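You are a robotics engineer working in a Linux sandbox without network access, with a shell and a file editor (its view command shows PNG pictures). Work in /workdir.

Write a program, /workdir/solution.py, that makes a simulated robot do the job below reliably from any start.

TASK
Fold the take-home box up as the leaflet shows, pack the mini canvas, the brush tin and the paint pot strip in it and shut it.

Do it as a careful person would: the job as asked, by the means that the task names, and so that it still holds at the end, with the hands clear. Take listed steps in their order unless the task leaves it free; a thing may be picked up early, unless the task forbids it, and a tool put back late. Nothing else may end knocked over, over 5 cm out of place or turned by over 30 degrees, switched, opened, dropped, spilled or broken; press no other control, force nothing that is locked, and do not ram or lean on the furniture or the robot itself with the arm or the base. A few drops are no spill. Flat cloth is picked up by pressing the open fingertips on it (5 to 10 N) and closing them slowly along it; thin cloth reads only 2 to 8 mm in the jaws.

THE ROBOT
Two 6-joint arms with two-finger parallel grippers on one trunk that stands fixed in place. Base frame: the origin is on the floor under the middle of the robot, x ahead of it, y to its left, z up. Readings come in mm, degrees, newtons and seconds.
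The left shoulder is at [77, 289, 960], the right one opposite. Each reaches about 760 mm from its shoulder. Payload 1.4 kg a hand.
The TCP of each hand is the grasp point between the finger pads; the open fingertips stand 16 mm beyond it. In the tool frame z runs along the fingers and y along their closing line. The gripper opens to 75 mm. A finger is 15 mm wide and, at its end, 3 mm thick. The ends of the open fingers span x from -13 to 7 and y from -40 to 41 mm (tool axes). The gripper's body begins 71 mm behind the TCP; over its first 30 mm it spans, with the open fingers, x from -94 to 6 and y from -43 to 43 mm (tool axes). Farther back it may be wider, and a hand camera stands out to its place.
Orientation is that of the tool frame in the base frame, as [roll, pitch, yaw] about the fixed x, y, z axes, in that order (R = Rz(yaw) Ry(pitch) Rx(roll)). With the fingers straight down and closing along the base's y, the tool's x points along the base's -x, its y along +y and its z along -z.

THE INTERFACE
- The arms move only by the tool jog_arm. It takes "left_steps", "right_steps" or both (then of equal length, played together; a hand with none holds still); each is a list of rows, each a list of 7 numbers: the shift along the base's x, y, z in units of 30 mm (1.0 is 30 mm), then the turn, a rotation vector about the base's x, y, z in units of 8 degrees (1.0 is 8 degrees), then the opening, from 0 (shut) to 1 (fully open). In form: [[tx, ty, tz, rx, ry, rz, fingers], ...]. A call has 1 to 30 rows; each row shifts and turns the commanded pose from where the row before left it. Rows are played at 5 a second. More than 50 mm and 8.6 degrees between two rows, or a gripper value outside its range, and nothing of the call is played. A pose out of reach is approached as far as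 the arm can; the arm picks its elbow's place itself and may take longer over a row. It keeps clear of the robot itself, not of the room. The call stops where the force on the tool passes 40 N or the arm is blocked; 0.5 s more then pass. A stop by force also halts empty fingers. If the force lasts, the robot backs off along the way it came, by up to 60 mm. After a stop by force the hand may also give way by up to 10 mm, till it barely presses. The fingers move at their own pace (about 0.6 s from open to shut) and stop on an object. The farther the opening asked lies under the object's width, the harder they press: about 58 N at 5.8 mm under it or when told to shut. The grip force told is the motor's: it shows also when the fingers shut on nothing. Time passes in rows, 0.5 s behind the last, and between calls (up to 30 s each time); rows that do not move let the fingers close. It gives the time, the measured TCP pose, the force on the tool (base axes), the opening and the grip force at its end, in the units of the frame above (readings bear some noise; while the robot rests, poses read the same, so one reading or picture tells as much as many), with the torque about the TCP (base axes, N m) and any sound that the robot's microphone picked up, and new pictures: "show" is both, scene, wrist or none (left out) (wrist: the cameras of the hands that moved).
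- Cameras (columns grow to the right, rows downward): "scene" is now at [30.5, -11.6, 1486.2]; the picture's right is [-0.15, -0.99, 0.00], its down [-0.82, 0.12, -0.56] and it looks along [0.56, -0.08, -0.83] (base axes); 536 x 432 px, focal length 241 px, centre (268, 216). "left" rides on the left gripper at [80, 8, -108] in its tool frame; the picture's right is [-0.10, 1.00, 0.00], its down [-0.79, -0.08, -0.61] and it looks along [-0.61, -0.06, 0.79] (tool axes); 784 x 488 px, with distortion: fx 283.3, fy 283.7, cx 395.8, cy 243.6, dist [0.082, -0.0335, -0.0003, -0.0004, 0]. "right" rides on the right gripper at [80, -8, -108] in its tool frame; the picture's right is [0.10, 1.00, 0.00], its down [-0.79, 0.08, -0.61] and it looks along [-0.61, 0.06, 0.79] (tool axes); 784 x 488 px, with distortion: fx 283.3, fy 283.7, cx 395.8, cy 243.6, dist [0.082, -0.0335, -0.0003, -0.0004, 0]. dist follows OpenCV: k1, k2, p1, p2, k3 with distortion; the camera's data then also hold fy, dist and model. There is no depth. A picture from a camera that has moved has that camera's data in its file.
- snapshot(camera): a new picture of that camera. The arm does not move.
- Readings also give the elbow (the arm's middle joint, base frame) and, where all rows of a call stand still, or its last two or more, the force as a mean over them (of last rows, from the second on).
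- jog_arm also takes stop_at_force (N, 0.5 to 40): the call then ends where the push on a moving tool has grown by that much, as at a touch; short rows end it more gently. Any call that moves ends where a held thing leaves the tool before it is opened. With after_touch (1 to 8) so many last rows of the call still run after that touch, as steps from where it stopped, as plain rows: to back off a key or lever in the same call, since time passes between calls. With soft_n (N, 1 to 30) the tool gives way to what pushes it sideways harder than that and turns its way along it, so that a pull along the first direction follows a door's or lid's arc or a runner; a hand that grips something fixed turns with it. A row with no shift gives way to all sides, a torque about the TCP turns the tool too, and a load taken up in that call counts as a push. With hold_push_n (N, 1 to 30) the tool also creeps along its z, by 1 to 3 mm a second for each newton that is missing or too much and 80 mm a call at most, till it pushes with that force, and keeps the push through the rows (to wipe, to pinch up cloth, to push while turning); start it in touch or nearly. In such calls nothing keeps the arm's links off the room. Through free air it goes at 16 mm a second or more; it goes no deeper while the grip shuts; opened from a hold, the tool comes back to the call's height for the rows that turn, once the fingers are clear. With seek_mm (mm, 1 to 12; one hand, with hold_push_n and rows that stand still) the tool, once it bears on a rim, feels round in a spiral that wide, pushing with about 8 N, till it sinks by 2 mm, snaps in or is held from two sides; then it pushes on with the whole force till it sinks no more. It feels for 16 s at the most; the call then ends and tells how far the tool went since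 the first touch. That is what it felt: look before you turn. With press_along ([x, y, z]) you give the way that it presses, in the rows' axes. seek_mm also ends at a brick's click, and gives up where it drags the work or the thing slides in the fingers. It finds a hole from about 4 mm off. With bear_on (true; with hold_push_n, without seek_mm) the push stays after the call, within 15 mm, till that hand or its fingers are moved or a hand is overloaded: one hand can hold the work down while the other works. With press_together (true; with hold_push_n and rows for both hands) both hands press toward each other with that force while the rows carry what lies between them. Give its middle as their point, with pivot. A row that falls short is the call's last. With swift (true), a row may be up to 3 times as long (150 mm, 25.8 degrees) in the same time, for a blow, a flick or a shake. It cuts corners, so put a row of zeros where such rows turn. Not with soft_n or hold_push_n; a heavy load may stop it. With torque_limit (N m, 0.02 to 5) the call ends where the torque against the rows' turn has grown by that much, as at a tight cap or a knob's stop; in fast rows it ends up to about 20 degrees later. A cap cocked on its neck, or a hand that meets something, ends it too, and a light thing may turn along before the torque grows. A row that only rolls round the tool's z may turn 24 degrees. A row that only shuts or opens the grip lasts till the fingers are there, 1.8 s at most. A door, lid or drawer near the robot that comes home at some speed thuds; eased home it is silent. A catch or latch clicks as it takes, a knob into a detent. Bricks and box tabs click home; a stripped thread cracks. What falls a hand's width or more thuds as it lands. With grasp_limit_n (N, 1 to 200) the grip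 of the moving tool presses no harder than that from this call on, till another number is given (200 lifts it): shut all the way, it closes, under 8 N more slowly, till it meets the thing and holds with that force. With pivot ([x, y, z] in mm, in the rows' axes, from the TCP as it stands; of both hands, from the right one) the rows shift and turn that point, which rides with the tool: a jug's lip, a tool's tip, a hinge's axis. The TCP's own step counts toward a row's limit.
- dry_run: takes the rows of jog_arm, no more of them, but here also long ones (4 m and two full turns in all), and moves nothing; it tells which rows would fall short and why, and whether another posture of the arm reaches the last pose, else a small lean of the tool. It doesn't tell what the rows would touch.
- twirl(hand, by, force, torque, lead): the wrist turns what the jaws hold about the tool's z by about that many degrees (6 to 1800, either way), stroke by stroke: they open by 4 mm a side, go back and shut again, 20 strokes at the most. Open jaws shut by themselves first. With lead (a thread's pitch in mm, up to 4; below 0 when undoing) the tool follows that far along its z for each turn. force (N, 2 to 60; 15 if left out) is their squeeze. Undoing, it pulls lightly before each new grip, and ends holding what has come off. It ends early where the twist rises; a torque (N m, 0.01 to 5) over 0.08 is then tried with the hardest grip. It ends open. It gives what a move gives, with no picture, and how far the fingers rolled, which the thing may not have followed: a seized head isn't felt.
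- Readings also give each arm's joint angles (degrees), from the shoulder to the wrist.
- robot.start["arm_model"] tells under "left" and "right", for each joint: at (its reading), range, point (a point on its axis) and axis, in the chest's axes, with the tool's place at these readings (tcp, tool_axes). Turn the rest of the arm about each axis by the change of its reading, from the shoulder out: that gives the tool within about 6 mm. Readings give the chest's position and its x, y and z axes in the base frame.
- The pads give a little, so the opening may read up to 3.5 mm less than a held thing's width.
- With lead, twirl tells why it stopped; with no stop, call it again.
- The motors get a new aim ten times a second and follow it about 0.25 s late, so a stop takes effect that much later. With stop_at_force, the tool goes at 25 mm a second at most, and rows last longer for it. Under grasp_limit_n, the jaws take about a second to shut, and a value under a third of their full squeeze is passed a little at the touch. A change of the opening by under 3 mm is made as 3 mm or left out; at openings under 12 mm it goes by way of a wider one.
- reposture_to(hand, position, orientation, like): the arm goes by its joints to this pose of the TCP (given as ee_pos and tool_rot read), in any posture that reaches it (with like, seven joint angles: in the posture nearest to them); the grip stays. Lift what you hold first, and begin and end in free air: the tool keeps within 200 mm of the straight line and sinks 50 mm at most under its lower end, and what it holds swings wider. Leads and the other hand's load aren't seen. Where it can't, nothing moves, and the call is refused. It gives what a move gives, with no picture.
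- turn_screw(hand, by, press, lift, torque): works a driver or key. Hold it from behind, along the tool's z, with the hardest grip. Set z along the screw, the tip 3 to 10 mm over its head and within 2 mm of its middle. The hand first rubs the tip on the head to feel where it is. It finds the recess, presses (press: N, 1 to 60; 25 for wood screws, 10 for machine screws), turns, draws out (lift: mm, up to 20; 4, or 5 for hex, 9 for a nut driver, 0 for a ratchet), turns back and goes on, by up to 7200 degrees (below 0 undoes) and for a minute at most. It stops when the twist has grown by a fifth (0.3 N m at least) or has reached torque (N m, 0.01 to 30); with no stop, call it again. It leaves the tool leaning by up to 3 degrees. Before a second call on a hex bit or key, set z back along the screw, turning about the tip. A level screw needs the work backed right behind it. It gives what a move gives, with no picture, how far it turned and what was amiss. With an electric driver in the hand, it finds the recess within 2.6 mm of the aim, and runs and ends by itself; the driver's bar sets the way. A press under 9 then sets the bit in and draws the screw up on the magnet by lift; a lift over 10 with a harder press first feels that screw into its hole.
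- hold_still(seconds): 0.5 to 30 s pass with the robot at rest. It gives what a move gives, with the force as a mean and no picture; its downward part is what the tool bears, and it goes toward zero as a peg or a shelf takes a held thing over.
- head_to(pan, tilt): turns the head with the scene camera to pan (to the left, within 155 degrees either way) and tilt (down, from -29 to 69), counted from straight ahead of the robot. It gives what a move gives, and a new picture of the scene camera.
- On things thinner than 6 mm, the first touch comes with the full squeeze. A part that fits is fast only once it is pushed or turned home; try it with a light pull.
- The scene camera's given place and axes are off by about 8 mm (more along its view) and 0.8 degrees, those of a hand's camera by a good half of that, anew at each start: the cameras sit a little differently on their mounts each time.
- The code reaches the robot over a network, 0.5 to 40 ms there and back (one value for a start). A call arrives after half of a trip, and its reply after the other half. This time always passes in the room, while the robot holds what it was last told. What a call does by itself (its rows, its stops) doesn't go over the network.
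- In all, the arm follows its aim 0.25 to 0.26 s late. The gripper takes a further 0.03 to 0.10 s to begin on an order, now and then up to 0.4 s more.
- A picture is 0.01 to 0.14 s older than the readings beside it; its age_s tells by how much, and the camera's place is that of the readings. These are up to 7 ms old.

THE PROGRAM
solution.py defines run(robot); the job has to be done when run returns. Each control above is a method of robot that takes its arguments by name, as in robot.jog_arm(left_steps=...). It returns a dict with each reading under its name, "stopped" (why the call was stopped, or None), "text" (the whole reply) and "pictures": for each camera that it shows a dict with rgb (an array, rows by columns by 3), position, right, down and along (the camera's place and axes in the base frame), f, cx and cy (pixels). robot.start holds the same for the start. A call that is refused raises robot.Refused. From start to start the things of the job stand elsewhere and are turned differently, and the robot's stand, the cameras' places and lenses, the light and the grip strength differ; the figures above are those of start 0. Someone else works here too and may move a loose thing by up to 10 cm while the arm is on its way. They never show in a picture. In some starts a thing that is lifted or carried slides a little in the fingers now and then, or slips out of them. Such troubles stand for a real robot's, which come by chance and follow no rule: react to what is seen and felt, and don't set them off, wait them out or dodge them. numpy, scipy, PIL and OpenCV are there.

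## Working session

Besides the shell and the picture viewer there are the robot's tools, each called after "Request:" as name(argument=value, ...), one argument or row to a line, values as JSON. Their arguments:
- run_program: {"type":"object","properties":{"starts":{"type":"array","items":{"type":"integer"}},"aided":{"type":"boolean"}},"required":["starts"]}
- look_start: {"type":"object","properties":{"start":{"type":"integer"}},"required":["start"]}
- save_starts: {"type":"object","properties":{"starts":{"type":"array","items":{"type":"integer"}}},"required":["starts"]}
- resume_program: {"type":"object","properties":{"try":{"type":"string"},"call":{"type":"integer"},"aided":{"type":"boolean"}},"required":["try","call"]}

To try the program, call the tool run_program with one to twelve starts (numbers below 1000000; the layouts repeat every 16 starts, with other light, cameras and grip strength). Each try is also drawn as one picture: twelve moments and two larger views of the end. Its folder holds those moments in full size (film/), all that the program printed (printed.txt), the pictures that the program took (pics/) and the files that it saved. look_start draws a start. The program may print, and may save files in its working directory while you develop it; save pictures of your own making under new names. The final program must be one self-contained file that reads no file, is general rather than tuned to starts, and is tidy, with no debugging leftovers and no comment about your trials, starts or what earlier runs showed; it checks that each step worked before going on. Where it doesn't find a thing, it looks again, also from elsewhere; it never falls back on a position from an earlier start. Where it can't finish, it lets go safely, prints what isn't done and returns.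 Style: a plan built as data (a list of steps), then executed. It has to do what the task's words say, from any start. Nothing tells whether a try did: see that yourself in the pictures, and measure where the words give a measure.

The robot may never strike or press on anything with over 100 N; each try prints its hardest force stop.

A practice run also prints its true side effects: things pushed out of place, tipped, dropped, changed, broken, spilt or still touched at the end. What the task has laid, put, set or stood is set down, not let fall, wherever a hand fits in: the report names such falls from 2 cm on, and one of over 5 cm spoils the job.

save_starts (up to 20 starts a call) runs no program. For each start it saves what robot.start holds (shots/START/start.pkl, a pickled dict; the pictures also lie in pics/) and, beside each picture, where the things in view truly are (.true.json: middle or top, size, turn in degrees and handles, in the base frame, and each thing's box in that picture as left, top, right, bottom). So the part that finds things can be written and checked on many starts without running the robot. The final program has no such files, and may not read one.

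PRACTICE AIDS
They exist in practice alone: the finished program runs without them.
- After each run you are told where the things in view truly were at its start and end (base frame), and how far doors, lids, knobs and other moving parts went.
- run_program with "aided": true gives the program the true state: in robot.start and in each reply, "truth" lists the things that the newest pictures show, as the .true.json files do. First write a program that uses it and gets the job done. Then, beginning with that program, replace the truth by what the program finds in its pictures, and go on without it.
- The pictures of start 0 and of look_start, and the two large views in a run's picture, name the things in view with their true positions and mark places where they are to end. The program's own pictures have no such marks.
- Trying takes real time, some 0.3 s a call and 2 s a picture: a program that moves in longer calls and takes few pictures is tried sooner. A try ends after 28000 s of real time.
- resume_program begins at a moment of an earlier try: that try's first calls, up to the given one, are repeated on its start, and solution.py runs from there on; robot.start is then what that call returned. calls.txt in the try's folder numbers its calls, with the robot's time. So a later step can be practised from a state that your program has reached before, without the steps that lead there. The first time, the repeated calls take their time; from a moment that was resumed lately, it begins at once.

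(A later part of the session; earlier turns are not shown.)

```bash
cd /workdir/dev; cat arm.py; cat model.py; cat devjob.py devtools.py cur.py
```

```text
VERBOSE = False
HANDS = ('left', 'right')
TIP = np.array([2.0, 0.0, 16.0])
LINK_MASSES = (1.24, 0.85, 0.46, 0.35, 0.7)
ERROR_SIZE = np.r_[[2.5] * 6, [0.2, 0.15, 0.6], [1.0] * 3, [6.0] * 3, [0.08] * 6, [0.5] * 3]
ERROR_MEAN = np.r_[[0.0] * 6, [0.05, 0.0, 0.5], 0, 0, 0, 0, 0, 0, [0.2, 0.1, 0.05, 0.0, 0.1, 0.06], 0, 0, 0]

JOINT_STIFFNESS = np.radians([80e3, 80e3, 80e3, 10e3, 10e3, 10e3])

LINK_FLEX = np.array([0.04, 0.04, 0.04, 0.4, 0.4, 0.4])
MOST_LEAD = 100.0

class Arm:
    load = np.zeros(6)

    def __init__(self, start, name):
        self.name = name
        self.kin = Kin(start, name)
        self.read(start)
        cam = Cam(start['pictures'][name])
        p, R = np.array(start[name + '_ee_pos']), rpy(start[name + '_tool_rot'])
        self.mount_R, self.mount_t = R.T @ cam.R, R.T @ (cam.t - p)
        self.cmd = (p, R)
        self.goal = self.q.copy()
        self.side = np.zeros(6)
        self.up = np.array([0.42, 0.9, 0.75, 0.9, 0.8, 0.7])
        self.down = -np.array([0.42, 1.1, 1.2, 0.9, 0.8, 0.7])
        self.q_cmd = self.q.copy()
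        self.opening = 75.0
        self.error = ERROR_MEAN.copy()
        self.fix = np.zeros(6)
        self.seen = []

    def read(self, reply):
        self.q = self.kin.ik(np.array(reply[self.name + '_ee_pos']), rpy(reply[self.name + '_tool_rot']), np.array(reply[self.name + '_joint angles'])[USED], clip=False)[0]
        self.gap = reply[self.name + '_finger_gap']
        self.force = np.array(reply[self.name + '_force'])

    def gravity(self, q):
        p, R, pts, axs = self.kin.chain(q)
        at = [(pts[1] + pts[2]) / 2, (pts[2] + pts[3]) / 2, (pts[3] + pts[4]) / 2, pts[5], p + R @ [-35, 0, -85]]
        moment = [sum(m * (c - pts[j]) for m, c in zip(LINK_MASSES[j - 1:], at[j - 1:])) for j in (1, 2, 3)]
        return np.array([0, *(np.cross(m, -0.00981 * Z) @ a for m, a in zip(moment, axs[1:4])), 0, 0])

    def yielding(self, q, wrench):
        """How far the joints' aims must lead for the hand to push with this force (N) and torque (N mm)."""
        return self.torque(q, wrench) / JOINT_STIFFNESS + self.flex(q, wrench)

    def bearable(self, q, wrench):
        """The wrench, scaled down so that the aim doesn't lead so far that the arm counts as blocked."""
        lead = self.kin.jac(q) @ self.yielding(q, wrench)
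        return wrench / max(1, np.linalg.norm(lead[:3]) / MOST_LEAD, np.linalg.norm(lead[3:]) / 21)

    def torque(self, q, wrench):
        return self.kin.jac(q).T @ (wrench * np.r_[[180 / np.pi] * 3, 1, 1, 1])

    def flex(self, q, wrench):
        return self.torque(q, wrench) * LINK_FLEX / 1000

    def drag(self, q):
        return np.array([1, 0.4 + 0.125 * abs(self.gravity(q)[1]), 1, 1, 1, 1])

    def joint_error(self, load, side, e):
        return e[:6] + np.r_[0, e[6:9], 0, 0] * load - e[15:21] * side

    def true(self, q=None, side=None, e=None, load=None, fixed=True):
        q = self.q - self.flex(self.q, self.load) if q is None else q
        e = self.error if e is None else e
        p, R = self.kin.fk(q + self.joint_error(self.gravity(q) if load is None else load, self.side if side is None else side, e))
        Q, base = from_rotvec(e[9:12]), self.kin.point[0]
        p, R = Q @ (p - base) + base + e[12:15], Q @ R
        return (p + self.fix[3:], from_rotvec(self.fix[:3]) @ R) if fixed else (p, R)

    def tip(self):
        p, R = self.true()
        return p + R @ TIP

    def solve(self, p, R, q0=None, side=None):
        q0 = self.goal if q0 is None else q0
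        e = self.error
        Q, base = from_rotvec(e[9:12]), self.kin.point[0]
        off = self.joint_error(self.gravity(q0), 0 * q0 if side is None else side, e)
        q, miss = self.kin.ik(Q.T @ (p - self.fix[3:] - e[12:15] - base) + base, Q.T @ from_rotvec(-self.fix[:3]) @ R, q0 + off, clip=False)
        return q - self.joint_error(self.gravity(q - off), 0 * q0 if side is None else side, e), miss

    def reach(self, p, R):
        """Joint angles for a pose, found afresh, or None."""
        toward = p - self.kin.point[0]
        q = np.array([np.degrees(np.arctan2(toward[1], toward[0])), 25, 80, 70, 90, 0.0])
        q[5] = rotvec(self.kin.fk(q)[1].T @ R)[2]
        q, miss = self.solve(p, R, q)
        q = (q + 180) % 360 - 180
        return q if miss < 1 else None

    def slack(self, way):
        """The least room that the joints keep to their limits along these poses."""
        q, least = self.reach(*way[0][:2]), 90
        for p, R, *_ in way:
            if q is None:
                return -90
            q, miss = self.solve(p, R, q)
            hull = HAND_HULL @ R.T + p
            least = min(least, self.margin(q) if miss < 1 else -90, np.maximum(hull[:, 0] - 198, hull[:, 2] - 865).min() / 3)
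        return least

    def margin(self, q):
        return np.min(np.minimum(q - self.kin.range[:, 0], self.kin.range[:, 1] - q) - [0, 0, 8, 0, 0, 0])

    def camera(self, pic):
        cam = Cam(pic)
        p, R = self.true()
        cam.R, cam.t = R @ from_rotvec(self.error[21:]) @ self.mount_R, p + R @ self.mount_t
        cam.mask = hand_mask(cam, p, R, self.gap)
        return cam

    def learn(self, cam, cov):
        p, R = self.true()
        self.seen.append((self.q.copy(), self.side.copy(), self.gravity(self.q), cam.R.copy(), cam.t.copy(), cov))
        self.refit()

    def miss(self, obs, e):
        q, side, load, Rc, tc, cov = obs
        p, R = self.true(q, side, e, load, fixed=False)
        Q = Rc @ (R @ from_rotvec(e[21:]) @ self.mount_R).T
        return np.r_[rotvec(Q), tc - p - Q @ R @ self.mount_t]

    def refit(self):
        obs = self.seen[-14:]
        white = [np.linalg.inv(np.linalg.cholesky(2 * o[5] + np.diag([0.25] * 3 + [1.0] * 3) ** 2)) for o in obs]
        def res(e):
            return np.concatenate([w @ self.miss(o, e) for o, w in zip(obs, white)] + [(e - ERROR_MEAN) / ERROR_SIZE])
        e = self.error
        for _ in range(2):
            r = res(e)
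            J = np.stack([(res(e + 0.01 * d) - r) / 0.01 for d in np.eye(len(e))], 1)
            w = np.r_[1 / np.sqrt(1 + (r[:-len(e)] / 2) ** 2), np.ones(len(e))]
            e = e - np.linalg.solve(J.T @ (J * w[:, None]), J.T @ (w * r))
        self.error = e

FINGER_PARTS = [
    [(7, 0, 16), (7, 1.6, 16), (-3, 0, 16), (-3, 1.6, 16), (7, 0, -4), (7, 5, -4), (-23, 0, -4), (-23, 5, -4)],
    [(7, 0, -4), (7, 5, -4), (-23, 0, -4), (-23, 5, -4), (7, 0, -45), (7, 23, -45), (-64, 0, -45), (-64, 23, -45)],
    [(7, 0, -45), (7, 24, -45), (-64, 0, -45), (-64, 24, -45), (7, 0, -66), (7, 27, -66), (-80, 0, -66), (-80, 27, -66)],
    [(8, -40, -60), (8, 27, -60), (-80, -40, -60), (-80, 27, -60), (8, -40, -72), (8, 27, -72), (-80, -40, -72), (-80, 27, -72)],
]
BODY_PART = [(x, y, z) for x in (8, -94) for y in (-45, 45) for z in (-70, -150)]

HAND_HULL = np.array(BODY_PART + [(x, y, z) for x, z in ((102, -88), (102, -130), (-4, -270), (-84, -270)) for y in (-30, 30)], float)

def hand_parts(gap):
    parts = [(np.array(part, float) + [0, gap / 2, 0]) * [1, s, 1] for part in FINGER_PARTS for s in (1, -1)]
    return parts + [np.array(BODY_PART, float)]

def hand_mask(cam, p, R, gap, grow=4):
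    mask = np.zeros(cam.rgb.shape[:2], np.uint8)
    for part in hand_parts(gap):
        uv = cam.project(part @ R.T + p)
        cv2.fillConvexPoly(mask, cv2.convexHull(np.clip(uv, -3000, 3000).astype(np.int32)), 1)
    return cv2.dilate(mask, np.ones((2 * grow + 1,) * 2, np.uint8))

def between(a, b, s):
    return a[0] + s * (b[0] - a[0]), from_rotvec(s * rotvec(b[1] @ a[1].T)) @ a[1]

class Rig:
    def __init__(self, robot):
        self.robot = robot
        self.reply = robot.start
        self.arm = {h: Arm(robot.start, h) for h in HANDS}

    def take(self, reply):
        self.reply = reply
        for arm in self.arm.values():
            arm.read(reply)

    def joint_path(self, arm, way, speed):
        """way: list of (p, R[, opening[, wrench]]); gives joint goals, openings and wrenches, one for each row."""
        pose, q, opening, load, out = arm.true(arm.goal, 0 * arm.goal), arm.goal, arm.opening, arm.load, []
        for p, R, *rest in way:
            new = rest[0] if rest and rest[0] is not None else opening
            wrench = rest[1] if len(rest) > 1 else np.zeros(6)
            n = int(np.ceil(max(0.1, np.linalg.norm(p - pose[0]) / speed, np.linalg.norm(rotvec(R @ pose[1].T)) / min(6.0, 2 + speed / 5), np.linalg.norm(wrench[:3] - load[:3]) / 6)))
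            for i in range(1, n + 1):
                q, miss = arm.solve(*between(pose, (p, R), i / n), q)
                if miss > 1 or arm.margin(q) < 0.5:
                    raise Trouble(f'the {arm.name} hand cannot reach {np.round(p)} {np.round(q)}')
                push = load + (wrench - load) * i / n
                out.append((q, new, arm.bearable(q, push)))
            pose, opening, load = (p, R), new, wrench
        return out

    def play(self, paths, show=None, from_reading=False, **options):
        n = max(len(path) for path in paths.values())
        rows = {h: [] for h in paths}
        for i in range(n):
            steps = {}
            for h, path in paths.items():
                arm = self.arm[h]
                q, arm.opening, arm.load = path[min(i, len(path) - 1)]
                arm.side = np.clip(arm.side + (q - arm.goal) / 0.05, -1, 1)
                if from_reading:
                    off = q + arm.flex(q, arm.load) - arm.q + arm.error[15:21] * arm.side
                    arm.side = np.where(np.abs(off) > 0.15, np.sign(off), arm.side)
                arm.goal = q
                lead = np.where(arm.side > 0, arm.up, -arm.down) * arm.side * arm.drag(q) + arm.error[15:21] * arm.side
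                arm.q_cmd = np.clip(q + lead + arm.yielding(q, arm.load), arm.kin.range[:, 0] + 0.4, arm.kin.range[:, 1] - 0.4)
                p, R = arm.kin.fk(arm.q_cmd)
                steps[h] = np.r_[(p - arm.cmd[0]) / 30, rotvec(R @ arm.cmd[1].T) / 8]
                arm.cmd = (p, R)
            k = int(np.ceil(max(0.1, *(max(np.linalg.norm(s[:3]) / 1.6, np.linalg.norm(s[3:]) / 1.05) for s in steps.values()))))
            for h, s in steps.items():
                rows[h] += [[*map(float, s / k), float(np.clip(self.arm[h].opening / 75, 0, 1))]] * k
        n = len(rows[h])
        for i in range(0, n, 30):
            args = {h + '_steps': r[i:i + 30] for h, r in rows.items()}
            if show and i + 30 >= n:
                args['show'] = show
            self.take(self.robot.jog_arm(**args, **options))
            if self.reply['stopped'] or 'out of reach' in self.reply['text']:
                self.recover(paths)
                return False
        return True

    def recover(self, moved):
        """A stop sets both hands' aims to where they are; a hand that only held something takes up its push again."""
        for h, arm in self.arm.items():
            if h in moved or self.reply['stopped']:
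                arm.cmd = arm.kin.fk(arm.q)
            if h in moved:
                arm.goal, arm.q_cmd, arm.side, arm.load = arm.q.copy(), arm.q.copy(), np.zeros(6), np.zeros(6)
        for h, arm in self.arm.items():
            if h not in moved and self.reply['stopped']:
                self.play({h: [(arm.goal, arm.opening, arm.load * s) for s in (0.25, 0.5, 0.75, 1)]})

    def move(self, ways, speed=30, settle=0, **options):
        paths = {h: self.joint_path(self.arm[h], way, speed) for h, way in ways.items()}
        n = max(len(path) for path in paths.values()) + (4 if settle else 0)
        ok = self.play({h: path + path[-1:] * (n - len(path)) for h, path in paths.items()}, **options)
        for _ in range(settle if ok else 0):
            if not self.settle(list(ways)):
                break
        return ok

    def follow(self, h, way, most, speed=8, within=3.0, tries=4):
        """Follows waypoints against an unknown load, pushing the harder the more the hand lags; gives the last lag."""
        arm = self.arm[h]
        force = arm.load[:3]
        for p, R, opening, *_ in way:
            lever = np.vstack([np.eye(3), np.cross(R @ TIP, np.eye(3)).T])
            for n in range(tries):
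                path = self.joint_path(arm, [(p, R, opening, lever @ force)], speed)
                self.play({h: path + path[-1:]}, from_reading=True)
                lag = p + R @ TIP - arm.tip()
                give = np.stack([(arm.kin.jac(arm.goal) @ arm.yielding(arm.goal, w))[:3] for w in lever.T], 1)
                force = force + 0.55 * np.linalg.solve(give + 0.3 * np.eye(3), lag)
                force = force / max(1, np.linalg.norm(force) / most)
                if np.linalg.norm(lag) < within:
                    break
            if VERBOSE: self.job.tell(h, f'{n} f={np.round(self.job.R.T @ force)}')
        return lag

    def swing(self, goals):
        """Moves hands through free air by their joints; goals: hand -> (p, R, opening)."""
        paths = {}
        for h, (p, R, opening, *_) in goals.items():
            arm = self.arm[h]
            q = arm.reach(p, R)
            if q is None or arm.margin(q) < 0.5:
                raise Trouble(f'the {h} hand cannot reach {np.round(p)} {q}')
            (p0, R0), (p1, R1) = arm.kin.fk(arm.goal), arm.kin.fk(q)
            n = int(np.ceil(max(1, np.linalg.norm(p1 - p0) / 36, np.abs(q - arm.goal).max() / 7, np.linalg.norm(rotvec(R1 @ R0.T)) / 7)))
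            paths[h] = [(arm.goal + (q - arm.goal) * i / n, opening, np.zeros(6)) for i in range(1, n + 1)]
        return self.play(paths)

    def go(self, h, p, R, *opening, **options):
        return self.move({h: [(np.array(p, float), R, *opening)]}, **options)

    def settle(self, hands, within=1.2):
        paths = {}
        for h in hands:
            arm = self.arm[h]
            lead = (arm.q_cmd - arm.q) / arm.drag(arm.q)
            arm.up += 0.7 * np.where(arm.side > 0.99, np.clip(lead, 0.2, 2.2) - arm.up, 0)
            arm.down += 0.7 * np.where(arm.side < -0.99, np.clip(lead, -2.2, -0.2) - arm.down, 0)
            want, have = arm.true(arm.goal, 0 * arm.goal), arm.true()
            if np.linalg.norm(want[0] - have[0]) > within:
                off = arm.goal - (arm.q - arm.error[15:21] * arm.side)
                arm.side = np.where(np.abs(off) > 0.12, np.sign(off), arm.side)
                paths[h] = [(arm.goal, arm.opening, arm.load)] * 4
        return bool(paths) and self.play(paths)

    def picture(self, name):
        pic = self.robot.snapshot(camera=name)['pictures'][name]
        return self.arm[name].camera(pic) if name in HANDS else Cam(pic)

def tool(along, camera_side):
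    z = unit(along)
    x = unit(np.array(camera_side, float) - z * (z @ camera_side))
    return np.c_[x, np.cross(z, x), z]

class Trouble(Exception):
    pass

def find_tips(cam, p, R, gap):
    out = []
    for s in (1, -1):
        u = cam.project(p + R @ [7, s * (gap / 2 + 1), 16])
        x0, y0 = int(u[0]) - 30, int(u[1]) - 35
        w = cv2.resize(cam.rgb[y0:y0 + 80, x0:x0 + 60, 0].astype(np.float32), None, fx=4, fy=4, interpolation=cv2.INTER_CUBIC)
        _, label = cv2.connectedComponents((w < (np.percentile(w, 3) + np.percentile(w, 70)) / 2).astype(np.uint8))
        if not label[-1].any():
            return None
        ys, xs = np.nonzero(label == np.bincount(label[-1][label[-1] > 0]).argmax())
        top = ys.min()
        out.append([x0 + (xs[(ys >= top + 2) & (ys < top + 6)].mean() + 0.5) / 4 - 0.5, y0 + top / 4 - 0.5])
    r = cam.ray(np.array(out)) @ R
    A, span = np.c_[r[0], -r[1]], np.array([0, gap + 2.0, 0])
    k = np.linalg.lstsq(A, span, rcond=None)[0]
    return np.array([7, 0, 16]) - (r[0] * k[0] + r[1] * k[1]) / 2 if np.linalg.norm(A @ k - span) < 3 else None
TABLE = 730.0
CARD = 2.8

def mirrored(half):
    return half + [(-x, y) for x, y in half[::-1]]

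def make_panels():
    """name: (parent, hinge point, hinge axis, outline in the flat blank)."""
    p = {
        'base': (None, (0, 0), (0, 0), mirrored([(86.4, -91.6), (86.4, 91.6)])),
        'front': ('base', (0, -91.6), (-1, 0), mirrored([(87.4, -144.6), (87.4, -91.6)])),
        'top': ('front', (0, -144.6), (-1, 0), mirrored([(83.3, -151.4), (83.3, -144.6)])),
        'inner': ('top', (0, -151.4), (-1, 0), mirrored([(30.8, -200.6), (31.5, -203.4), (63.8, -203.4), (64.5, -200.6), (81, -200.6), (83.3, -151.4)])),
        'back': ('base', (0, 91.6), (1, 0), mirrored([(87, 91.6), (87, 144.4)])),
        'lid': ('back', (0, 144.4), (1, 0), mirrored([(82.5, 144.4), (82.5, 316)])),
        'flap': ('lid', (0, 316), (1, 0), mirrored([(76.5, 316), (66, 361)])),
    }
    for n, s in (('N', 1), ('F', -1)):
        def half(points):
            return [(s * x, y) for x, y in points][::s]
        p['side' + n] = ('base', (s * 86.4, 0), (0, -s), half([(86.4, -88), (139.7, -88), (139.7, 88), (86.4, 88)]))
        p['fear' + n] = ('side' + n, (0, -88.2), (-1, 0), half([(89, -147.2), (128.5, -147.2), (138, -126.5), (138, -88), (89, -88)]))
        p['bear' + n] = ('side' + n, (0, 88.2), (1, 0), half([(89, 88), (138, 88), (138, 126), (128.5, 146.5), (89, 146.5)]))
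        p['wing' + n] = ('lid', (s * 82.5, 0), (0, -s), half([(82.5, 147.5), (99.5, 155.5), (113, 172), (126, 197), (126, 287), (82.5, 309)]))
    return p

PANELS = make_panels()

def frames(angles):
    """Where each panel's flat coordinates lie in the box's frame: name -> (R, t)."""
    out = {}
    for name, (parent, point, axis, _) in PANELS.items():
        if parent is None:
            out[name] = (np.eye(3), np.zeros(3))
            continue
        R, t = out[parent]
        Q = rot([*axis, 0], angles.get(name, 0.0))
        h = np.array([*point, CARD / 2])
        out[name] = (R @ Q, R @ (h - Q @ h) + t)
    return out
def _look(self):
    spy = self.rig.robot
    T = spy.truth
    b = T['take-home box']
    P, Q = [(0, 0)], [b['centre'][:2]]
    for k, p in (('right side', (86.4, 0)), ('left side', (-86.4, 0)), ('front wall', (0, -91.6)), ('back wall', (0, 91.6))):
        if k in T and T[k]['n'] == b['n']:
            P.append(p); Q.append(T[k]['pivot'][:2])
    P, Q = np.array(P, float), np.array(Q, float)
    yaw = b['yaw']
    if len(P) >= 4:
        p, q = P - P.mean(0), Q - Q.mean(0)
        yaw = np.degrees(np.arctan2((p[:, 0] * q[:, 1] - p[:, 1] * q[:, 0]).sum(), (p * q).sum()))
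    self.R = rot(Z, yaw)
    self.t = np.r_[Q.mean(0) - self.R[:2, :2] @ P.mean(0), TABLE]
    self.angle.update(spy.angles())
def _tell(self, h, tag=''):
    tell(self.rig, h, tag)
Job.look, Job.tell = _look, _tell

def dev(robot, steps, fix=False, scene=True):
    spy, rig = begin(robot)
    job = Job(rig)
    vars(job).update(getattr(spy, 'extra', {}).get('job', {}) if 'RESUME' in globals() else {})
    try:
        if fix: fix_mount(rig)
        if scene: rig.picture('scene')
        job.look()
        for step in steps:
            if step[0] == 'ck':
                spy.ckpt(step[1], job={k: v for k, v in vars(job).items() if k != 'rig'})
            elif callable(step[0]):
                step[0](job, *step[1:])
            else:
                getattr(job, step[0])(*step[1:])
            if 'AFTER' in globals(): AFTER(step)
        print(spy.state(True))
    finally:
        spy.save()

def verbose(job, v):
    global VERBOSE; VERBOSE = v
import pickle, os
np.set_printoptions(suppress=True, precision=1, linewidth=200)
class Spy:
    """dev only: logs every call."""
    def __init__(self, robot):
        self.robot, self.start, self.Refused = robot, robot.start, robot.Refused
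        self.log, self.n, self.truth, self.rig = [], 0, {}, None
        self.see(robot.start)
    def see(self, r):
        for t in r.get('truth', []) or []:
            self.truth[t['name'].replace('take-home box ', '')] = dict(t, n=self.n)
    def __getattr__(self, name):
        f = getattr(self.robot, name)
        def call(**kw):
            r = f(**kw)
            self.n += 1
            self.see(r)
            extra = [l for l in r['text'].split('\n') if not l.startswith(('time_s', 'left_', 'right_', 'chest', 'head', 'left joints', 'right joints', 'truth', 'taken', 'stop'))]
            if r['stopped'] or extra: print('   !', self.n, (r['stopped'] or '')[:90], extra)
            d = {k: v for k, v in r.items() if k != 'text'}
            d.update(n=self.n, call=name, kw=kw)
            if self.rig is not None:
                d['arms'] = {h: dict(goal=a.goal.copy(), side=a.side.copy(), q_cmd=a.q_cmd.copy(), error=a.error.copy(), fix=a.fix.copy(), mount_t=a.mount_t.copy(), q=a.q.copy(), gap=a.gap) for h, a in self.rig.arm.items()}
            self.log.append(d)
            return r
        return call
    def ckpt(self, name, **extra):
        import copy
        st = dict(n=self.n, truth=self.truth, extra=extra, arms={h: {k: (vars(v) if k == 'kin' else v) for k, v in vars(a).items()} for h, a in self.rig.arm.items()})
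        pickle.dump(st, open(f'ck_{name}.pkl', 'wb'))
        print('CKPT', name, self.n)
    def save(self):
        pickle.dump(self.log, open('log.pkl', 'wb'))
    def angles(self):
        names = {'right side': 'sideN', 'left side': 'sideF', 'right front ear': 'fearN', 'left front ear': 'fearF', 'right back ear': 'bearN', 'left back ear': 'bearF', 'front wall': 'front', 'wall top': 'top', 'inner wall': 'inner', 'back wall': 'back', 'lid': 'lid', 'lid flap': 'flap', 'right lid wing': 'wingN', 'left lid wing': 'wingF'}
        return {v: self.truth[k]['now'] for k, v in names.items() if k in self.truth}
    def state(self, full=False):
        b = self.truth['take-home box']
        a = self.angles()
        a['box'] = np.array([*b['centre'], b['yaw'], b['tilt']], float)
        old = {} if full else self.__dict__.setdefault('told', {})
        new = {k: v for k, v in a.items() if np.abs(v - old.get(k, 0)).max() > 1.2}
        old.update(new)
        return ' '.join(f"{k}={','.join(f'{x:.0f}' for x in np.atleast_1d(v))}" for k, v in new.items())
    def box(self):
        b = self.truth['take-home box']
        return rot(Z, b['yaw']), np.array([b['centre'][0], b['centre'][1], TABLE])

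def begin(robot):
    spy = Spy(robot)
    if 'RESUME' in globals():
        import base64, zlib
        st = pickle.loads(zlib.decompress(base64.b64decode(RESUME)))
        rig = Rig.__new__(Rig); rig.robot, rig.reply, rig.arm = spy, robot.start, {}
        for h, v in st['arms'].items():
            a = Arm.__new__(Arm); vars(a).update(v)
            k = Kin.__new__(Kin); vars(k).update(v['kin']); a.kin = k
            rig.arm[h] = a
        spy.n = st['n']; spy.truth = {**st['truth'], **spy.truth}; spy.extra = st['extra']
    else:
        rig = Rig(spy)
    spy.rig = rig
    return spy, rig
STEPS=[('bend_top','left',45,176),('ck','o'),('pull_front','left'),('ck','p'),('lift_front','left'),('ck','u'),('roll','left'),('ck','w'),('park','left'),('rise','right'),('seat','right'),('park','right'),('ck','f')]
def run(robot): dev(robot, STEPS)
```

Request:
resume_program(
  try="051_start3",
  call=227,
  aided=true,
)

```text
start 3: the program ran to its end; ended at 664 s after 115 calls; force stops 0; side effects: none; picture: runs/059_start3/film.png
truly, at the start (base frame, mm): take-home box middle [417.0, -124.0, 731.0], turned 177.0 degrees; mini canvas middle [399.0, 162.0, 738.0], turned -160.0 degrees; take-home box inside top [417.0, -126.0, 733.0], turned 177.0 degrees; brush tin middle [417.0, 246.0, 738.0], turned 3.0 degrees; paint pot strip middle [281.0, 88.0, 739.0], turned -134.0 degrees; take-home box inner wall middle [427.0, 54.0, 731.0], turned to -0.0 degrees (shut 90.0, open 0.0); take-home box right side middle [304.0, -118.0, 731.0], turned to 0.0 degrees (shut 90.0, open 0.0); take-home box wall top middle [425.0, 24.0, 731.0], turned to -0.0 degrees (shut 90.0, open 0.0); take-home box right front ear middle [311.0, 0.0, 731.0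], turned to -0.0 degrees (shut 90.0, open 0.0); take-home box front wall middle [423.0, -6.0, 731.0], turned to -0.0 degrees (shut 90.0, open 0.0); take-home box right back ear middle [298.0, -235.0, 731.0], turned to 0.0 degrees (shut 90.0, open 0.0); take-home box back wall middle [411.0, -242.0, 731.0], turned to -0.0 degrees (shut 90.0, open 0.0); take-home box left front ear middle [536.0, -12.0, 731.0], turned to -0.0 degrees (shut 90.0, open 0.0); take-home box left side middle [530.0, -130.0, 731.0], turned to 0.0 degrees (shut 90.0, open 0.0); box leaflet middle [657.0, 44.0, 863.0], turned -90.0 degrees; take-home box right lid wing middle [302.0, -353.0, 731.0], turned to 0.0 degrees (shut 90.0, open 0.0)
truly, at the end (base frame, mm): take-home box middle [374.0, -167.0, 732.0], turned -177.0 degrees; mini canvas middle [415.0, 93.0, 738.0], turned -152.0 degrees; take-home box inside top [374.0, -169.0, 733.0], turned -177.0 degrees; brush tin middle [417.0, 246.0, 738.0], turned 3.0 degrees; paint pot strip middle [281.0, 88.0, 739.0], turned -134.0 degrees; take-home box right back ear middle [316.0, -260.0, 763.0], turned to 86.1 degrees (shut 90.0, open 0.0); take-home box right side middle [283.0, -171.0, 758.0], turned to 80.4 degrees (shut 90.0, open 0.0); take-home box back wall middle [379.0, -285.0, 732.0], turned to -0.0 degrees (shut 90.0, open 0.0); take-home box right lid wing middle [282.0, -406.0, 732.0], turned to 0.1 degrees (shut 90.0, open 0.0); take-home box left back ear middle [442.0, -256.0, 763.0], turned to 81.7 degrees (shut 90.0, open 0.0); take-home box lid middle [385.0, -398.0, 731.0], turned to 0.0 degrees (shut 90.0, open 0.0); take-home box right front ear middle [308.0, -79.0, 763.0], turned to 84.3 degrees (shut 90.0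, open 0.0); take-home box left side middle [466.0, -163.0, 758.0], turned to 78.6 degrees (shut 90.0, open 0.0); take-home box left lid wing middle [487.0, -397.0, 732.0], turned to 0.2 degrees (shut 90.0, open 0.0); take-home box lid flap middle [389.0, -506.0, 732.0], turned to 0.2 degrees (shut 90.0, open 0.0); take-home box inner wall middle [368.0, -30.0, 779.0], turned to 1.4 degrees (shut 90.0, open 0.0)
truly, parts that move: take-home box inner wall turns from 90 (shut) to 0 (open) degrees: -0 at the start, -4.5 to 8 on the way, 1.4 at the end; take-home box right side turns from 90 (shut) to 0 (open) degrees: 0 at the start, 0 to 91 on the way, 80.4 at the end; take-home box wall top turns from 90 (shut) to 0 (open) degrees: -0 at the start, -0 to 155.1 on the way, 81.6 at the end; take-home box right front ear turns from 90 (shut) to 0 (open) degrees: -0 at the start, -0 to 115.5 on the way, 84.3 at the end; take-home box front wall turns from 90 (shut) to 0 (open) degrees: -0 at the start, -0 to 89.8 on the way, 16.4 at the end; take-home box right back ear turns from 90 (shut) to 0 (open) degrees: 0 at the start, 0 to 86.2 on the way, 86.1 at the end; take-home box back wall turns from 90 (shut) to 0 (open) degrees: -0 at the start, -0.2 to 0.2 on the way, -0 at the end; take-home box left front ear turns from 90 (shut) to 0 (open) degrees: -0 at the start, -0 to 123.8 on the way, 75.7 at the end
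/1,0,-0 F=-2,-4,2 g=0.0/38 sideF=74 fearN=94 fearF=100 front=82 top=69 inner=-0
CKPT u 284
286 open l 17.9,-90.4,56.5 e=-0,-6,-6/-1,-1,1 F=-1,-2,-2 g=50.2/1 fearN=84 fearF=86 front=68 top=78 inner=1
288 curl 82 90 l 17.6,-80.2,58.3 e=-1,-2,3/-0,0,-0 F=2,-4,4 g=47.3/0 sideF=76 fearN=99 fearF=104 front=80
290 curl 82 102 l 17.7,-76.8,56.5 e=-1,1,6/0,-0,0 F=3,-2,6 g=44.7/2 sideN=82 sideF=79 fearN=105 fearF=112 front=83 top=80 inner=4
292 curl 84 114 l 17.9,-72.1,52.8 e=-0,4,9/1,-1,0 F=2,-1,10 g=44.9/3 sideN=85 sideF=83 fearN=113 fearF=121 front=88 top=81
294 curl 86 126 l 17.5,-73.1,47.3 e=-1,3,11/1,-0,0 F=3,-1,12 g=40.3/2 sideN=91 sideF=92 fearN=116 fearF=124 top=90
296 curl 88 138 l 17.5,-73.8,48.4 e=-1,3,18/1,-1,0 F=2,-3,15 g=36.5/6 inner=5
298 curl 88 148 l 17.0,-75.9,49.9 e=-1,3,23/1,-0,0 F=2,-2,14 g=31.8/6 fearN=113 fearF=122
300 curl 88 156 l 15.4,-80.8,50.0 e=-3,0,24/1,0,0 F=-0,2,8 g=27.2/2 fearN=107 fearF=116 front=84 top=96
303 low l 16.6,-80.0,48.0 e=-2,1,38/1,0,0 F=-3,-1,21 g=27.2/2 
305 gap 22 l 16.1,-82.9,49.0 e=-2,-0,41/1,0,-0 F=-1,1,11 g=23.4/6 fearN=105 inner=3
307 gap 18 l 15.6,-83.4,48.9 e=-3,1,41/1,0,-0 F=-3,2,12 g=19.7/7 
309 gap 14 l 15.2,-84.5,49.4 e=-3,1,41/1,0,-0 F=-2,2,12 g=15.0/7 front=87 inner=1
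311 gap 10 l 15.0,-84.9,49.3 e=-3,2,41/2,1,-0 F=-2,1,12 g=11.4/6 front=88
313 gap 0 l 15.0,-87.3,50.4 e=-3,0,42/1,1,-0 F=3,-3,8 g=0.0/35 sideN=89 sideF=89 fearN=102 fearF=100 top=92 inner=-1
315 gap 0 l 15.0,-87.3,50.4 e=-3,0,42/1,1,-0 F=4,-4,9 g=0.0/36 
317 gap 9 l 14.6,-86.0,50.4 e=-3,1,42/2,1,-0 F=-2,2,13 g=9.6/0 fearN=99 fearF=96 front=86 inner=0
319 gap 0 l 14.5,-86.5,50.4 e=-4,1,42/2,1,-0 F=2,-1,9 g=0.0/38 fearF=94 front=90 top=90
321 open l 12.2,-82.7,48.5 e=-6,4,38/2,1,-0 F=5,-5,3 g=29.9/0 fearN=93 fearF=89 front=84 top=96 inner=4
CKPT w 321
329 F0 r 1.9,-83.3,55.1 e=3,2,-2/-0,0,0 F=1,1,3 g=49.7/0 sideN=81 sideF=80 fearN=84 fearF=76 front=25 top=106 inner=2
331 F8 r 0.7,-84.4,38.7 e=3,1,-18/-0,0,-0 F=-1,1,3 g=49.7/0 fearF=82 front=9 top=125 inner=4
333 F16 r 0.6,-75.3,22.4 e=11,3,-35/-0,-2,-0 F=-0,1,7 g=49.3/0 fearN=90 fearF=90 front=4 top=143 inner=6 box=374,-167,732,-177,0
335 F24 r 0.4,-75.5,22.4 e=10,2,-35/-0,-2,-0 F=-0,1,16 g=48.7/0 sideN=82
337 F30 r 0.5,-75.6,22.3 e=10,2,-35/-0,-2,-0 F=-1,1,21 g=48.2/0 
340 off r -7.6,-81.1,84.7 e=3,-3,-2/-2,0,-0 F=1,0,-0 g=49.8/0 sideN=80 fearN=84 fearF=76 front=16 top=82 inner=1
CKPT f 342
sideN=80 sideF=79 fearN=84 fearF=76 bearN=86 bearF=82 front=16 top=82 inner=1 box=374,-167,732,-177,0
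```

```bash
cd /workdir; head -30 runs/059_start3/printed.txt | cut -c1-200; cat dev/load.py dev/lg.py dev/xp.py
```

```text
252 up l 19.2,-103.7,15.2 e=1,3,2/1,-0,-0 F=-1,-0,4 g=0.0/39 sideN=79 sideF=79 fearN=96 fearF=96 bearN=86 bearF=82 top=154 inner=7 box=382,-175,731,-179,0
CKPT o 254
259 grip l 20.8,-143.9,29.4 e=2,0,-3/0,-1,0 F=-1,5,0 g=2.1/50 fearN=84 fearF=76 front=1 top=88 inner=3
261 top l 20.3,-117.0,74.1 e=2,7,1/1,-1,0 F=5,-5,-5 g=2.1/50 sideF=76 fearF=80 front=59 top=38 inner=-4
CKPT p 264
284 up l 14.7,-100.8,50.2 e=-4,0,4/1,0,-0 F=-2,-4,2 g=0.0/38 sideF=74 fearN=94 fearF=100 front=82 top=69 inner=-0
CKPT u 284
286 open l 17.9,-90.4,56.5 e=-0,-6,-6/-1,-1,1 F=-1,-2,-2 g=50.2/1 fearN=84 fearF=86 front=68 top=78 inner=1
288 curl 82 90 l 17.6,-80.2,58.3 e=-1,-2,3/-0,0,-0 F=2,-4,4 g=47.3/0 sideF=76 fearN=99 fearF=104 front=80
290 curl 82 102 l 17.7,-76.8,56.5 e=-1,1,6/0,-0,0 F=3,-2,6 g=44.7/2 sideN=82 sideF=79 fearN=105 fearF=112 front=83 top=80 inner=4
292 curl 84 114 l 17.9,-72.1,52.8 e=-0,4,9/1,-1,0 F=2,-1,10 g=44.9/3 sideN=85 sideF=83 fearN=113 fearF=121 front=88 top=81
294 curl 86 126 l 17.5,-73.1,47.3 e=-1,3,11/1,-0,0 F=3,-1,12 g=40.3/2 sideN=91 sideF=92 fearN=116 fearF=124 top=90
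296 curl 88 138 l 17.5,-73.8,48.4 e=-1,3,18/1,-1,0 F=2,-3,15 g=36.5/6 inner=5
298 curl 88 148 l 17.0,-75.9,49.9 e=-1,3,23/1,-0,0 F=2,-2,14 g=31.8/6 fearN=113 fearF=122
300 curl 88 156 l 15.4,-80.8,50.0 e=-3,0,24/1,0,0 F=-0,2,8 g=27.2/2 fearN=107 fearF=116 front=84 top=96
303 low l 16.6,-80.0,48.0 e=-2,1,38/1,0,0 F=-3,-1,21 g=27.2/2 
305 gap 22 l 16.1,-82.9,49.0 e=-2,-0,41/1,0,-0 F=-1,1,11 g=23.4/6 fearN=105 inner=3
307 gap 18 l 15.6,-83.4,48.9 e=-3,1,41/1,0,-0 F=-3,2,12 g=19.7/7 
309 gap 14 l 15.2,-84.5,49.4 e=-3,1,41/1,0,-0 F=-2,2,12 g=15.0/7 front=87 inner=1
311 gap 10 l 15.0,-84.9,49.3 e=-3,2,41/2,1,-0 F=-2,1,12 g=11.4/6 front=88
313 gap 0 l 15.0,-87.3,50.4 e=-3,0,42/1,1,-0 F=3,-3,8 g=0.0/35 sideN=89 sideF=89 fearN=102 fearF=100 top=92 inner=-1
315 gap 0 l 15.0,-87.3,50.4 e=-3,0,42/1,1,-0 F=4,-4,9 g=0.0/36 
317 gap 9 l 14.6,-86.0,50.4 e=-3,1,42/2,1,-0 F=-2,2,13 g=9.6/0 fearN=99 fearF=96 front=86 inner=0
319 gap 0 l 14.5,-86.5,50.4 e=-4,1,42/2,1,-0 F=2,-1,9 g=0.0/38 fearF=94 front=90 top=90
321 open l 12.2,-82.7,48.5 e=-6,4,38/2,1,-0 F=5,-5,3 g=29.9/0 fearN=93 fearF=89 front=84 top=96 inner=4
CKPT w 321
329 F0 r 1.9,-83.3,55.1 e=3,2,-2/-0,0,0 F=1,1,3 g=49.7/0 sideN=81 sideF=80 fearN=84 fearF=76 front=25 top=106 inner=2
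331 F8 r 0.7,-84.4,38.7 e=3,1,-18/-0,0,-0 F=-1,1,3 g=49.7/0 fearF=82 front=9 top=125 inner=4
333 F16 r 0.6,-75.3,22.4 e=11,3,-35/-0,-2,-0 F=-0,1,7 g=49.3/0 fearN=90 fearF=90 front=4 top=143 inner=6 box=374,-167,732,-177,0
335 F24 r 0.4,-75.5,22.4 e=10,2,-35/-0,-2,-0 F=-0,1,16 g=48.7/0 sideN=82
import os,glob,pickle,sys
D=os.path.dirname(os.path.abspath('/workdir/dev/x'))
for f in ('kin','cam','model','fit0','arm'): exec(open(f'{D}/{f}.py').read())
np.set_printoptions(suppress=True,precision=2,linewidth=200)
def rundir(n): return glob.glob(f'/workdir/runs/{n:03d}_*')[0]
def log(n): return pickle.load(open(rundir(n)+'/log.pkl','rb'))
def tile(ims,cols,out='/workdir/pics/a.png'):
    h=max(i.shape[0] for i in ims);w=max(i.shape[1] for i in ims)
    W=np.zeros((h*((len(ims)+cols-1)//cols),w*cols,3),np.uint8)
    for i,im in enumerate(ims): W[(i//cols)*h:(i//cols)*h+im.shape[0],(i%cols)*w:(i%cols)*w+im.shape[1]]=im
    cv2.imwrite(out,W[...,::-1])
def arms(run,name):
    st=pickle.load(open(rundir(run)+f'/ck_{name}.pkl','rb')); out={}
    for h,v in st['arms'].items():
        a=Arm.__new__(Arm); vars(a).update(v); k=Kin.__new__(Kin); vars(k).update(v['kin']); a.kin=k; out[h]=a
    return out
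NAMES={'right side': 'sideN', 'left side': 'sideF', 'right front ear': 'fearN', 'left front ear': 'fearF', 'right back ear': 'bearN', 'left back ear': 'bearF', 'front wall': 'front', 'wall top': 'top', 'inner wall': 'inner', 'back wall': 'back', 'lid': 'lid', 'lid flap': 'flap', 'right lid wing': 'wingN', 'left lid wing': 'wingF'}
def replay(run,A):
    T={}
    for d in log(run):
        for t in d.get('truth') or []: T[t['name'].replace('take-home box ','')]=t
        for h,a in A.items():
            vars(a).update({k:v for k,v in d['arms'][h].items()})
            if h+'_ee_pos' in d: a.read(d)
        b=T.get('take-home box')
        yield d,(rot(Z,b['yaw']),np.array([*b['centre'][:2],TABLE])) if b else None,{v:T[k]['now'] for k,v in NAMES.items() if k in T}
exec(open('/workdir/dev/load.py').read())
run,a,b,h=int(sys.argv[1]),int(sys.argv[2]),int(sys.argv[3]),sys.argv[4]
keys=sys.argv[5:]
A=arms(28,'e')
for d,B,ang in replay(run,A):
    if a<=d['n']<=b and B:
        arm=A[h]; p,R=arm.true(); pg,Rg=arm.true(arm.goal,0*arm.goal)
        f=lambda v:','.join(f'{x:.0f}' for x in v)
        print(d['n'],d['call'][:4],f(B[0].T@(p+R@TIP-B[1])),'e',f(B[0].T@(p-pg)),'z',f(100*B[0].T@R[:,2]),'F',f(B[0].T@arm.force),' '.join(f'{k}={ang[k]:.0f}' for k in keys))
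def pit(a, az=0, roll=0):
    return rot(Z, az) @ rot(Y, -a) @ DOWN @ rot(Z, roll)

def tell(rig, h, tag=''):
    a = rig.arm[h]
    p, R = a.true(); pg, Rg = a.true(a.goal, 0 * a.goal)
    Rb, tb = rig.robot.box()
    f = lambda v, k=0: ','.join(f'{x:.{k}f}' for x in v)
    print(f"{rig.robot.n} {tag} {h[0]} {f(Rb.T @ (p + R @ TIP - tb), 1)} e={f(Rb.T @ (p - pg))}/{f(Rb.T @ rotvec(R @ Rg.T))} F={f(Rb.T @ a.force)} g={a.gap}/{rig.reply[h + '_finger_force']:.0f} {rig.robot.state()}")

def register(arm, pic, Rb, tb, first=False):
    cam = arm.camera(pic)
    p, R = arm.true()
    R0, t0, best = cam.R, cam.t, None
    for w in ([[0, 0, 0]] + ([[0, 0, 4], [0, 0, -4], [3, 0, 0], [-3, 0, 0]] if first else [])):
        Q = from_rotvec(w); cam.R, cam.t = Q @ R0, p + Q @ (t0 - p)
        x, r, good, C, m, n = fit_cam(cam, Rb, tb, p, reaches=(40, 30, 20, 12, 8, 5, 3, 3) if first else (16, 10, 6, 3, 3))
        sc = (np.abs(r) < .8).sum()
        if best is None or sc > best[0]: best = (sc, cam.R, cam.t, C, x, good.sum())
    sc, cam.R, cam.t, C, x, n = best
    if sc < 60: print('  reg', arm.name, x, sc, n)
    arm.learn(cam, C)

def calibrate(rig, Rb, tb):
    B = lambda x, y, z: tb + Rb @ [x, y, z]
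    for h in ('right', 'left'):
        arm = rig.arm[h]
        s = 1 if h == 'left' else -1
        az = lambda p: np.degrees(np.arctan2(p[1] - 300 * s, p[0] - 60))
        views = [((20, 100, 100), 10, 0), ((60, 0, 80), 25, 70), ((20, 30, 80), 15, -70), ((80, 60, 90), -10, 0)] if h == 'right' else [((20, 0, 100), 20, 30), ((20, -60, 80), 25, 90), ((60, -60, 80), 15, -30), ((80, -30, 90), 0, 30)]
        shots = []
        for i, (at, tilt, roll) in enumerate(views):
            p = B(*at)
            rig.go(h, p, pit(tilt, az(p), roll * (1 if h == 'right' else -1)), settle=1)
            shots.append((arm.q.copy(), arm.side.copy(), rig.robot.snapshot(camera=h)['pictures'][h]))
        cam = arm.camera(shots[-1][2]); cam.rgb = np.max([s[2]['rgb'] for s in shots], 0)
        arm.mount_t = find_tips(cam, *arm.true(), arm.gap); print(h, arm.mount_t)
        for i, (arm.q, arm.side, pic) in enumerate(shots):
            register(arm, pic, Rb, tb, i == 0)
        rig.go(h, [280, 300 * s, 900], pit(10))

class Hands:
    def __init__(self, rig, Rb, tb):
        self.rig, self.Rb, self.tb = rig, Rb, tb
    def P(self, tip, R, g=None, pushes=(), twist=(0, 0, 0)):
        """pushes: (point, force) pairs in box axes"""
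        p = np.array(tip, float) - R @ TIP
        F = sum((np.array(f, float) for at, f in pushes), np.zeros(3))
        M = sum((np.cross(at - p, f) for at, f in pushes), np.array(twist, float))
        return (self.tb + self.Rb @ p, self.Rb @ R, g, np.r_[self.Rb @ F, self.Rb @ M])
    def go(self, h, way, tag=None, **kw):
        self.rig.move({h: [self.P(*w) for w in way]}, **kw)
        if tag is not None:
            tell(self.rig, h, tag)
    def look(self, cam='scene'):
        self.rig.picture(cam); print('      ', self.rig.robot.state())

def fix_mount(rig):
    for a in rig.arm.values():
        a.mount_t = a.mount_t + [0, 0, -2.8]; a.refit(); a.refit()
```

View /workdir/runs/059_start3/film.png

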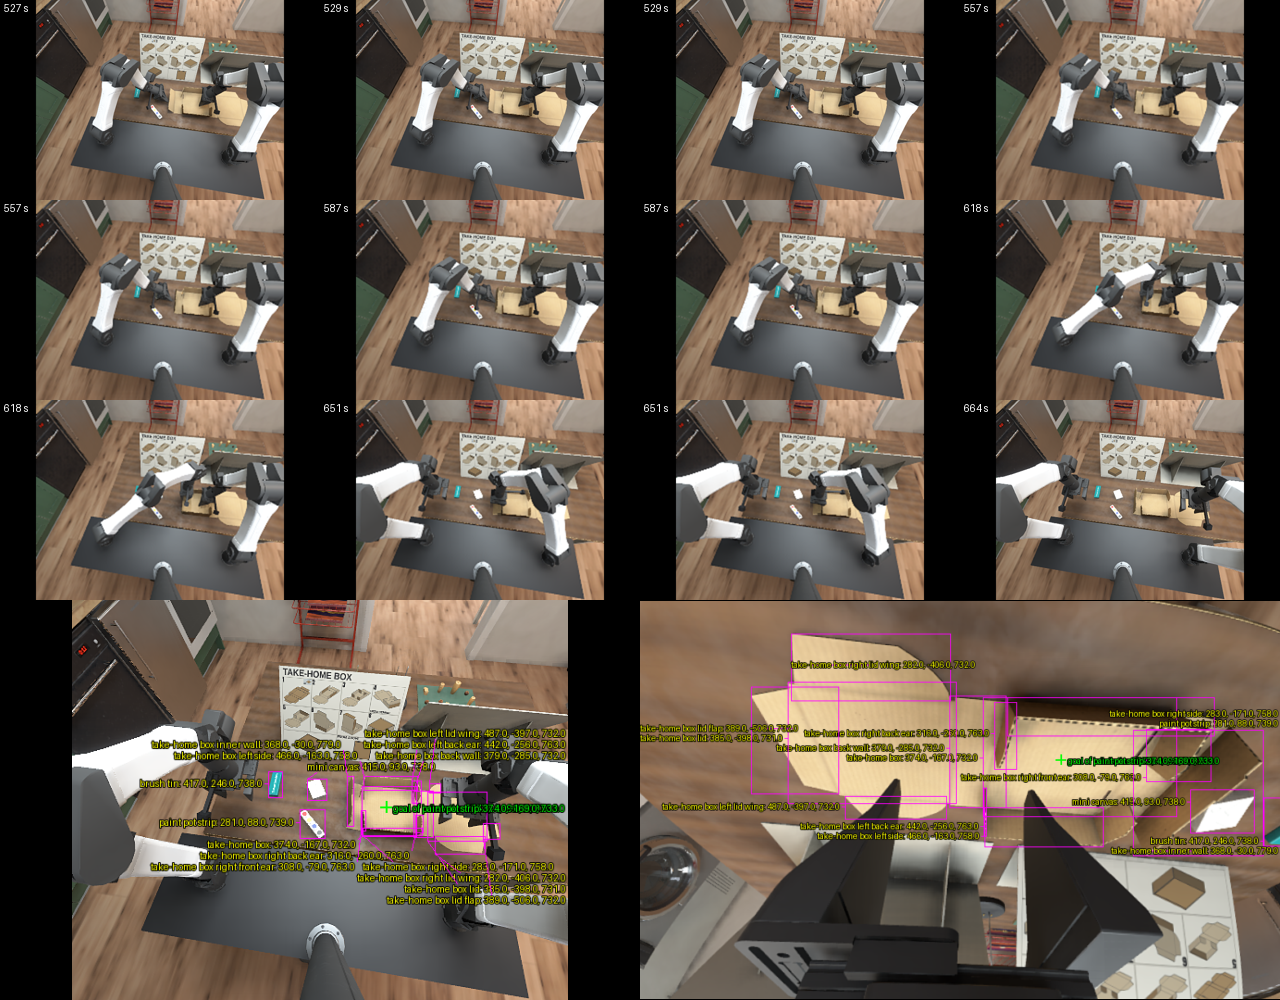

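```bash
cd /workdir/dev; cat res.sh; grep -n "CKPT\|gap\|open\|F[0-9]" ../runs/055_start3/printed.txt | cut -c1-200 | tail -32; cat mock.py | head -70
```

```text
#!/bin/bash
# res.sh RUN NAME : writes resume.py
cd /workdir/dev; python3 - "$@" <<'P'
import sys,glob,base64,zlib,pickle
d=glob.glob(f'/workdir/runs/{int(sys.argv[1]):03d}_*')[0]
b=open(f'{d}/ck_{sys.argv[2]}.pkl','rb').read()
open('resume.py','w').write('RESUME = "%s"\n'%base64.b64encode(zlib.compress(b)).decode())
print(d.split('/')[-1],'call',pickle.loads(b)['n'])
P
2:301 open l 18.2,-86.6,10.4 e=2,-1,-2/-0,-0,0 F=-3,5,-2 g=39.5/0 sideN=88 sideF=88 fearN=90 fearF=90 bearN=86 bearF=82 front=90 top=70 inner=106 box=382,-171,731,-179,0
3:CKPT t 304
5:310 F0 r 1.1,-88.6,58.1 e=0,-1,1/-0,0,0 F=1,0,2 g=50.1/0 
6:312 F8 r 1.5,-89.0,57.8 e=0,-1,1/-0,0,0 F=1,-0,11 g=50.0/0 
7:314 F16 r 1.4,-89.2,57.7 e=0,-1,1/-0,0,0 F=2,1,19 g=50.0/0 
8:316 F24 r 1.9,-88.8,57.6 e=1,-1,1/-0,0,0 F=1,0,27 g=50.0/0 inner=105
9:318 F30 r 4.7,-86.3,53.3 e=3,1,-4/0,-0,0 F=2,-0,32 g=50.0/0 
10:320 F34 r 4.7,-86.2,53.4 e=3,1,-4/1,-1,0 F=-0,-1,38 g=50.0/0 
13:CKPT f 326
import os,pickle,sys,time,numpy as np
os.makedirs('/tmp/mock',exist_ok=True); os.chdir('/tmp/mock')
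G={'__name__':'x'}; exec(compile(open('/workdir/solution.py').read(),'solution.py','exec'),G)
st=pickle.load(open('/workdir/shots/3/start.pkl','rb'))
T=[0.0]
class Fake:
    start=st; Refused=Exception
    def __getattr__(self,n):
        def f(**k):
            rows=len(k.get('left_steps') or k.get('right_steps') or [])
            T[0]+=0.2*rows+0.5+k.get('seconds',0)
            return dict({a:b for a,b in st.items() if a!='truth'},stopped=None,text='time_s')
        return f
def take(self,reply):
    self.reply=reply
    for a in self.arm.values(): a.q=a.goal+a.flex(a.goal,a.load); a.gap=max(a.opening,2.5)
G['Arm'].felt=lambda *a: np.zeros(6); G['Rig'].take=take; G['Rig'].settle=lambda *a,**k: False
look=G['Job'].look; first=[1]
def lk(self,*a,**k):
    if first: look(self); first.clear()
G['Job'].look=lk; G['Job'].tell=lambda *a,**k: None
G['Spy'].ckpt=lambda *a,**k: None; G['Spy'].save=lambda s: None; G['Spy'].state=lambda *s: ''
G['MOCK']=True
BOX={'body':([-94,-43,-150],[6,43,-71]),'cam':([58,-30,-130],[102,30,-88]),'wrist':([-84,-40,-270],[-4,40,-150]),'fing':([-64,-23,-71],[7,23,-45])}
JOB=[]; WORST={}
init=G['Job'].__init__
def ini(self,*a): init(self,*a); JOB.append(self)
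G['Job'].__init__=ini
def pts(lo,hi,n=5): return np.stack(np.meshgrid(*[np.linspace(a,b,n) for a,b in zip(lo,hi)]),-1).reshape(-1,3)
def dist(P,lo,hi): return np.linalg.norm(np.maximum(0,np.maximum(lo-P,P-hi)),axis=1).min()
def note(k,d):
    if d<WORST.get(k,1e9): WORST[k]=d
play=G['Rig'].play
def pl(self,paths,**k):
    j=JOB[0]; O={}
    for name,(R,t) in G['frames'](j.angle).items():
        poly=np.array(G['PANELS'][name][3],float)
        P=np.concatenate([np.linspace(a,b,12) for a,b in zip(poly,np.roll(poly,-1,0))])
        O[name]=(np.c_[P,np.full(len(P),1.4)]@R.T+t)@j.R.T+j.t
    for i in range(0,max(len(p) for p in paths.values()),2):
        S={}
        for h,a in self.arm.items():
            q,g=(paths[h][min(i,len(paths[h])-1)][:2]) if h in paths else (a.goal,a.opening)
            S[h]=(*a.true(q,0*q),g)
        for h in paths:
            p,R,g=S[h]; po,Ro,_=S['left' if h=='right' else 'right']
            for part,(lo,hi) in BOX.items():
                lo,hi=np.array(lo,float),np.array(hi,float)
                if part=='fing': lo[1]-=g/2; hi[1]+=g/2
                W=pts(lo,hi)@R.T+p
                note((h[0],part,'table'),W[:,2].min()-730)
                for name,P in O.items(): note((h[0],part,name),dist((P-p)@R,lo,hi))
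                for o,(l2,h2) in BOX.items(): note((h[0],part,'other-'+o),dist((W-po)@Ro,np.array(l2),np.array(h2))-35)
    return play(self,paths,**k)
G['Rig'].play=pl
def report(step):
    w=sorted((d,k) for k,d in WORST.items() if d<12)[:4]; WORST.clear()
    if w: print('  near:',step[:3],[(' '.join(k),round(d)) for d,k in w])
G['AFTER']=report
t=time.time(); G['run'](Fake()); print(f'mock ok: sim {T[0]:.0f}s cpu {time.time()-t:.1f}s')
```

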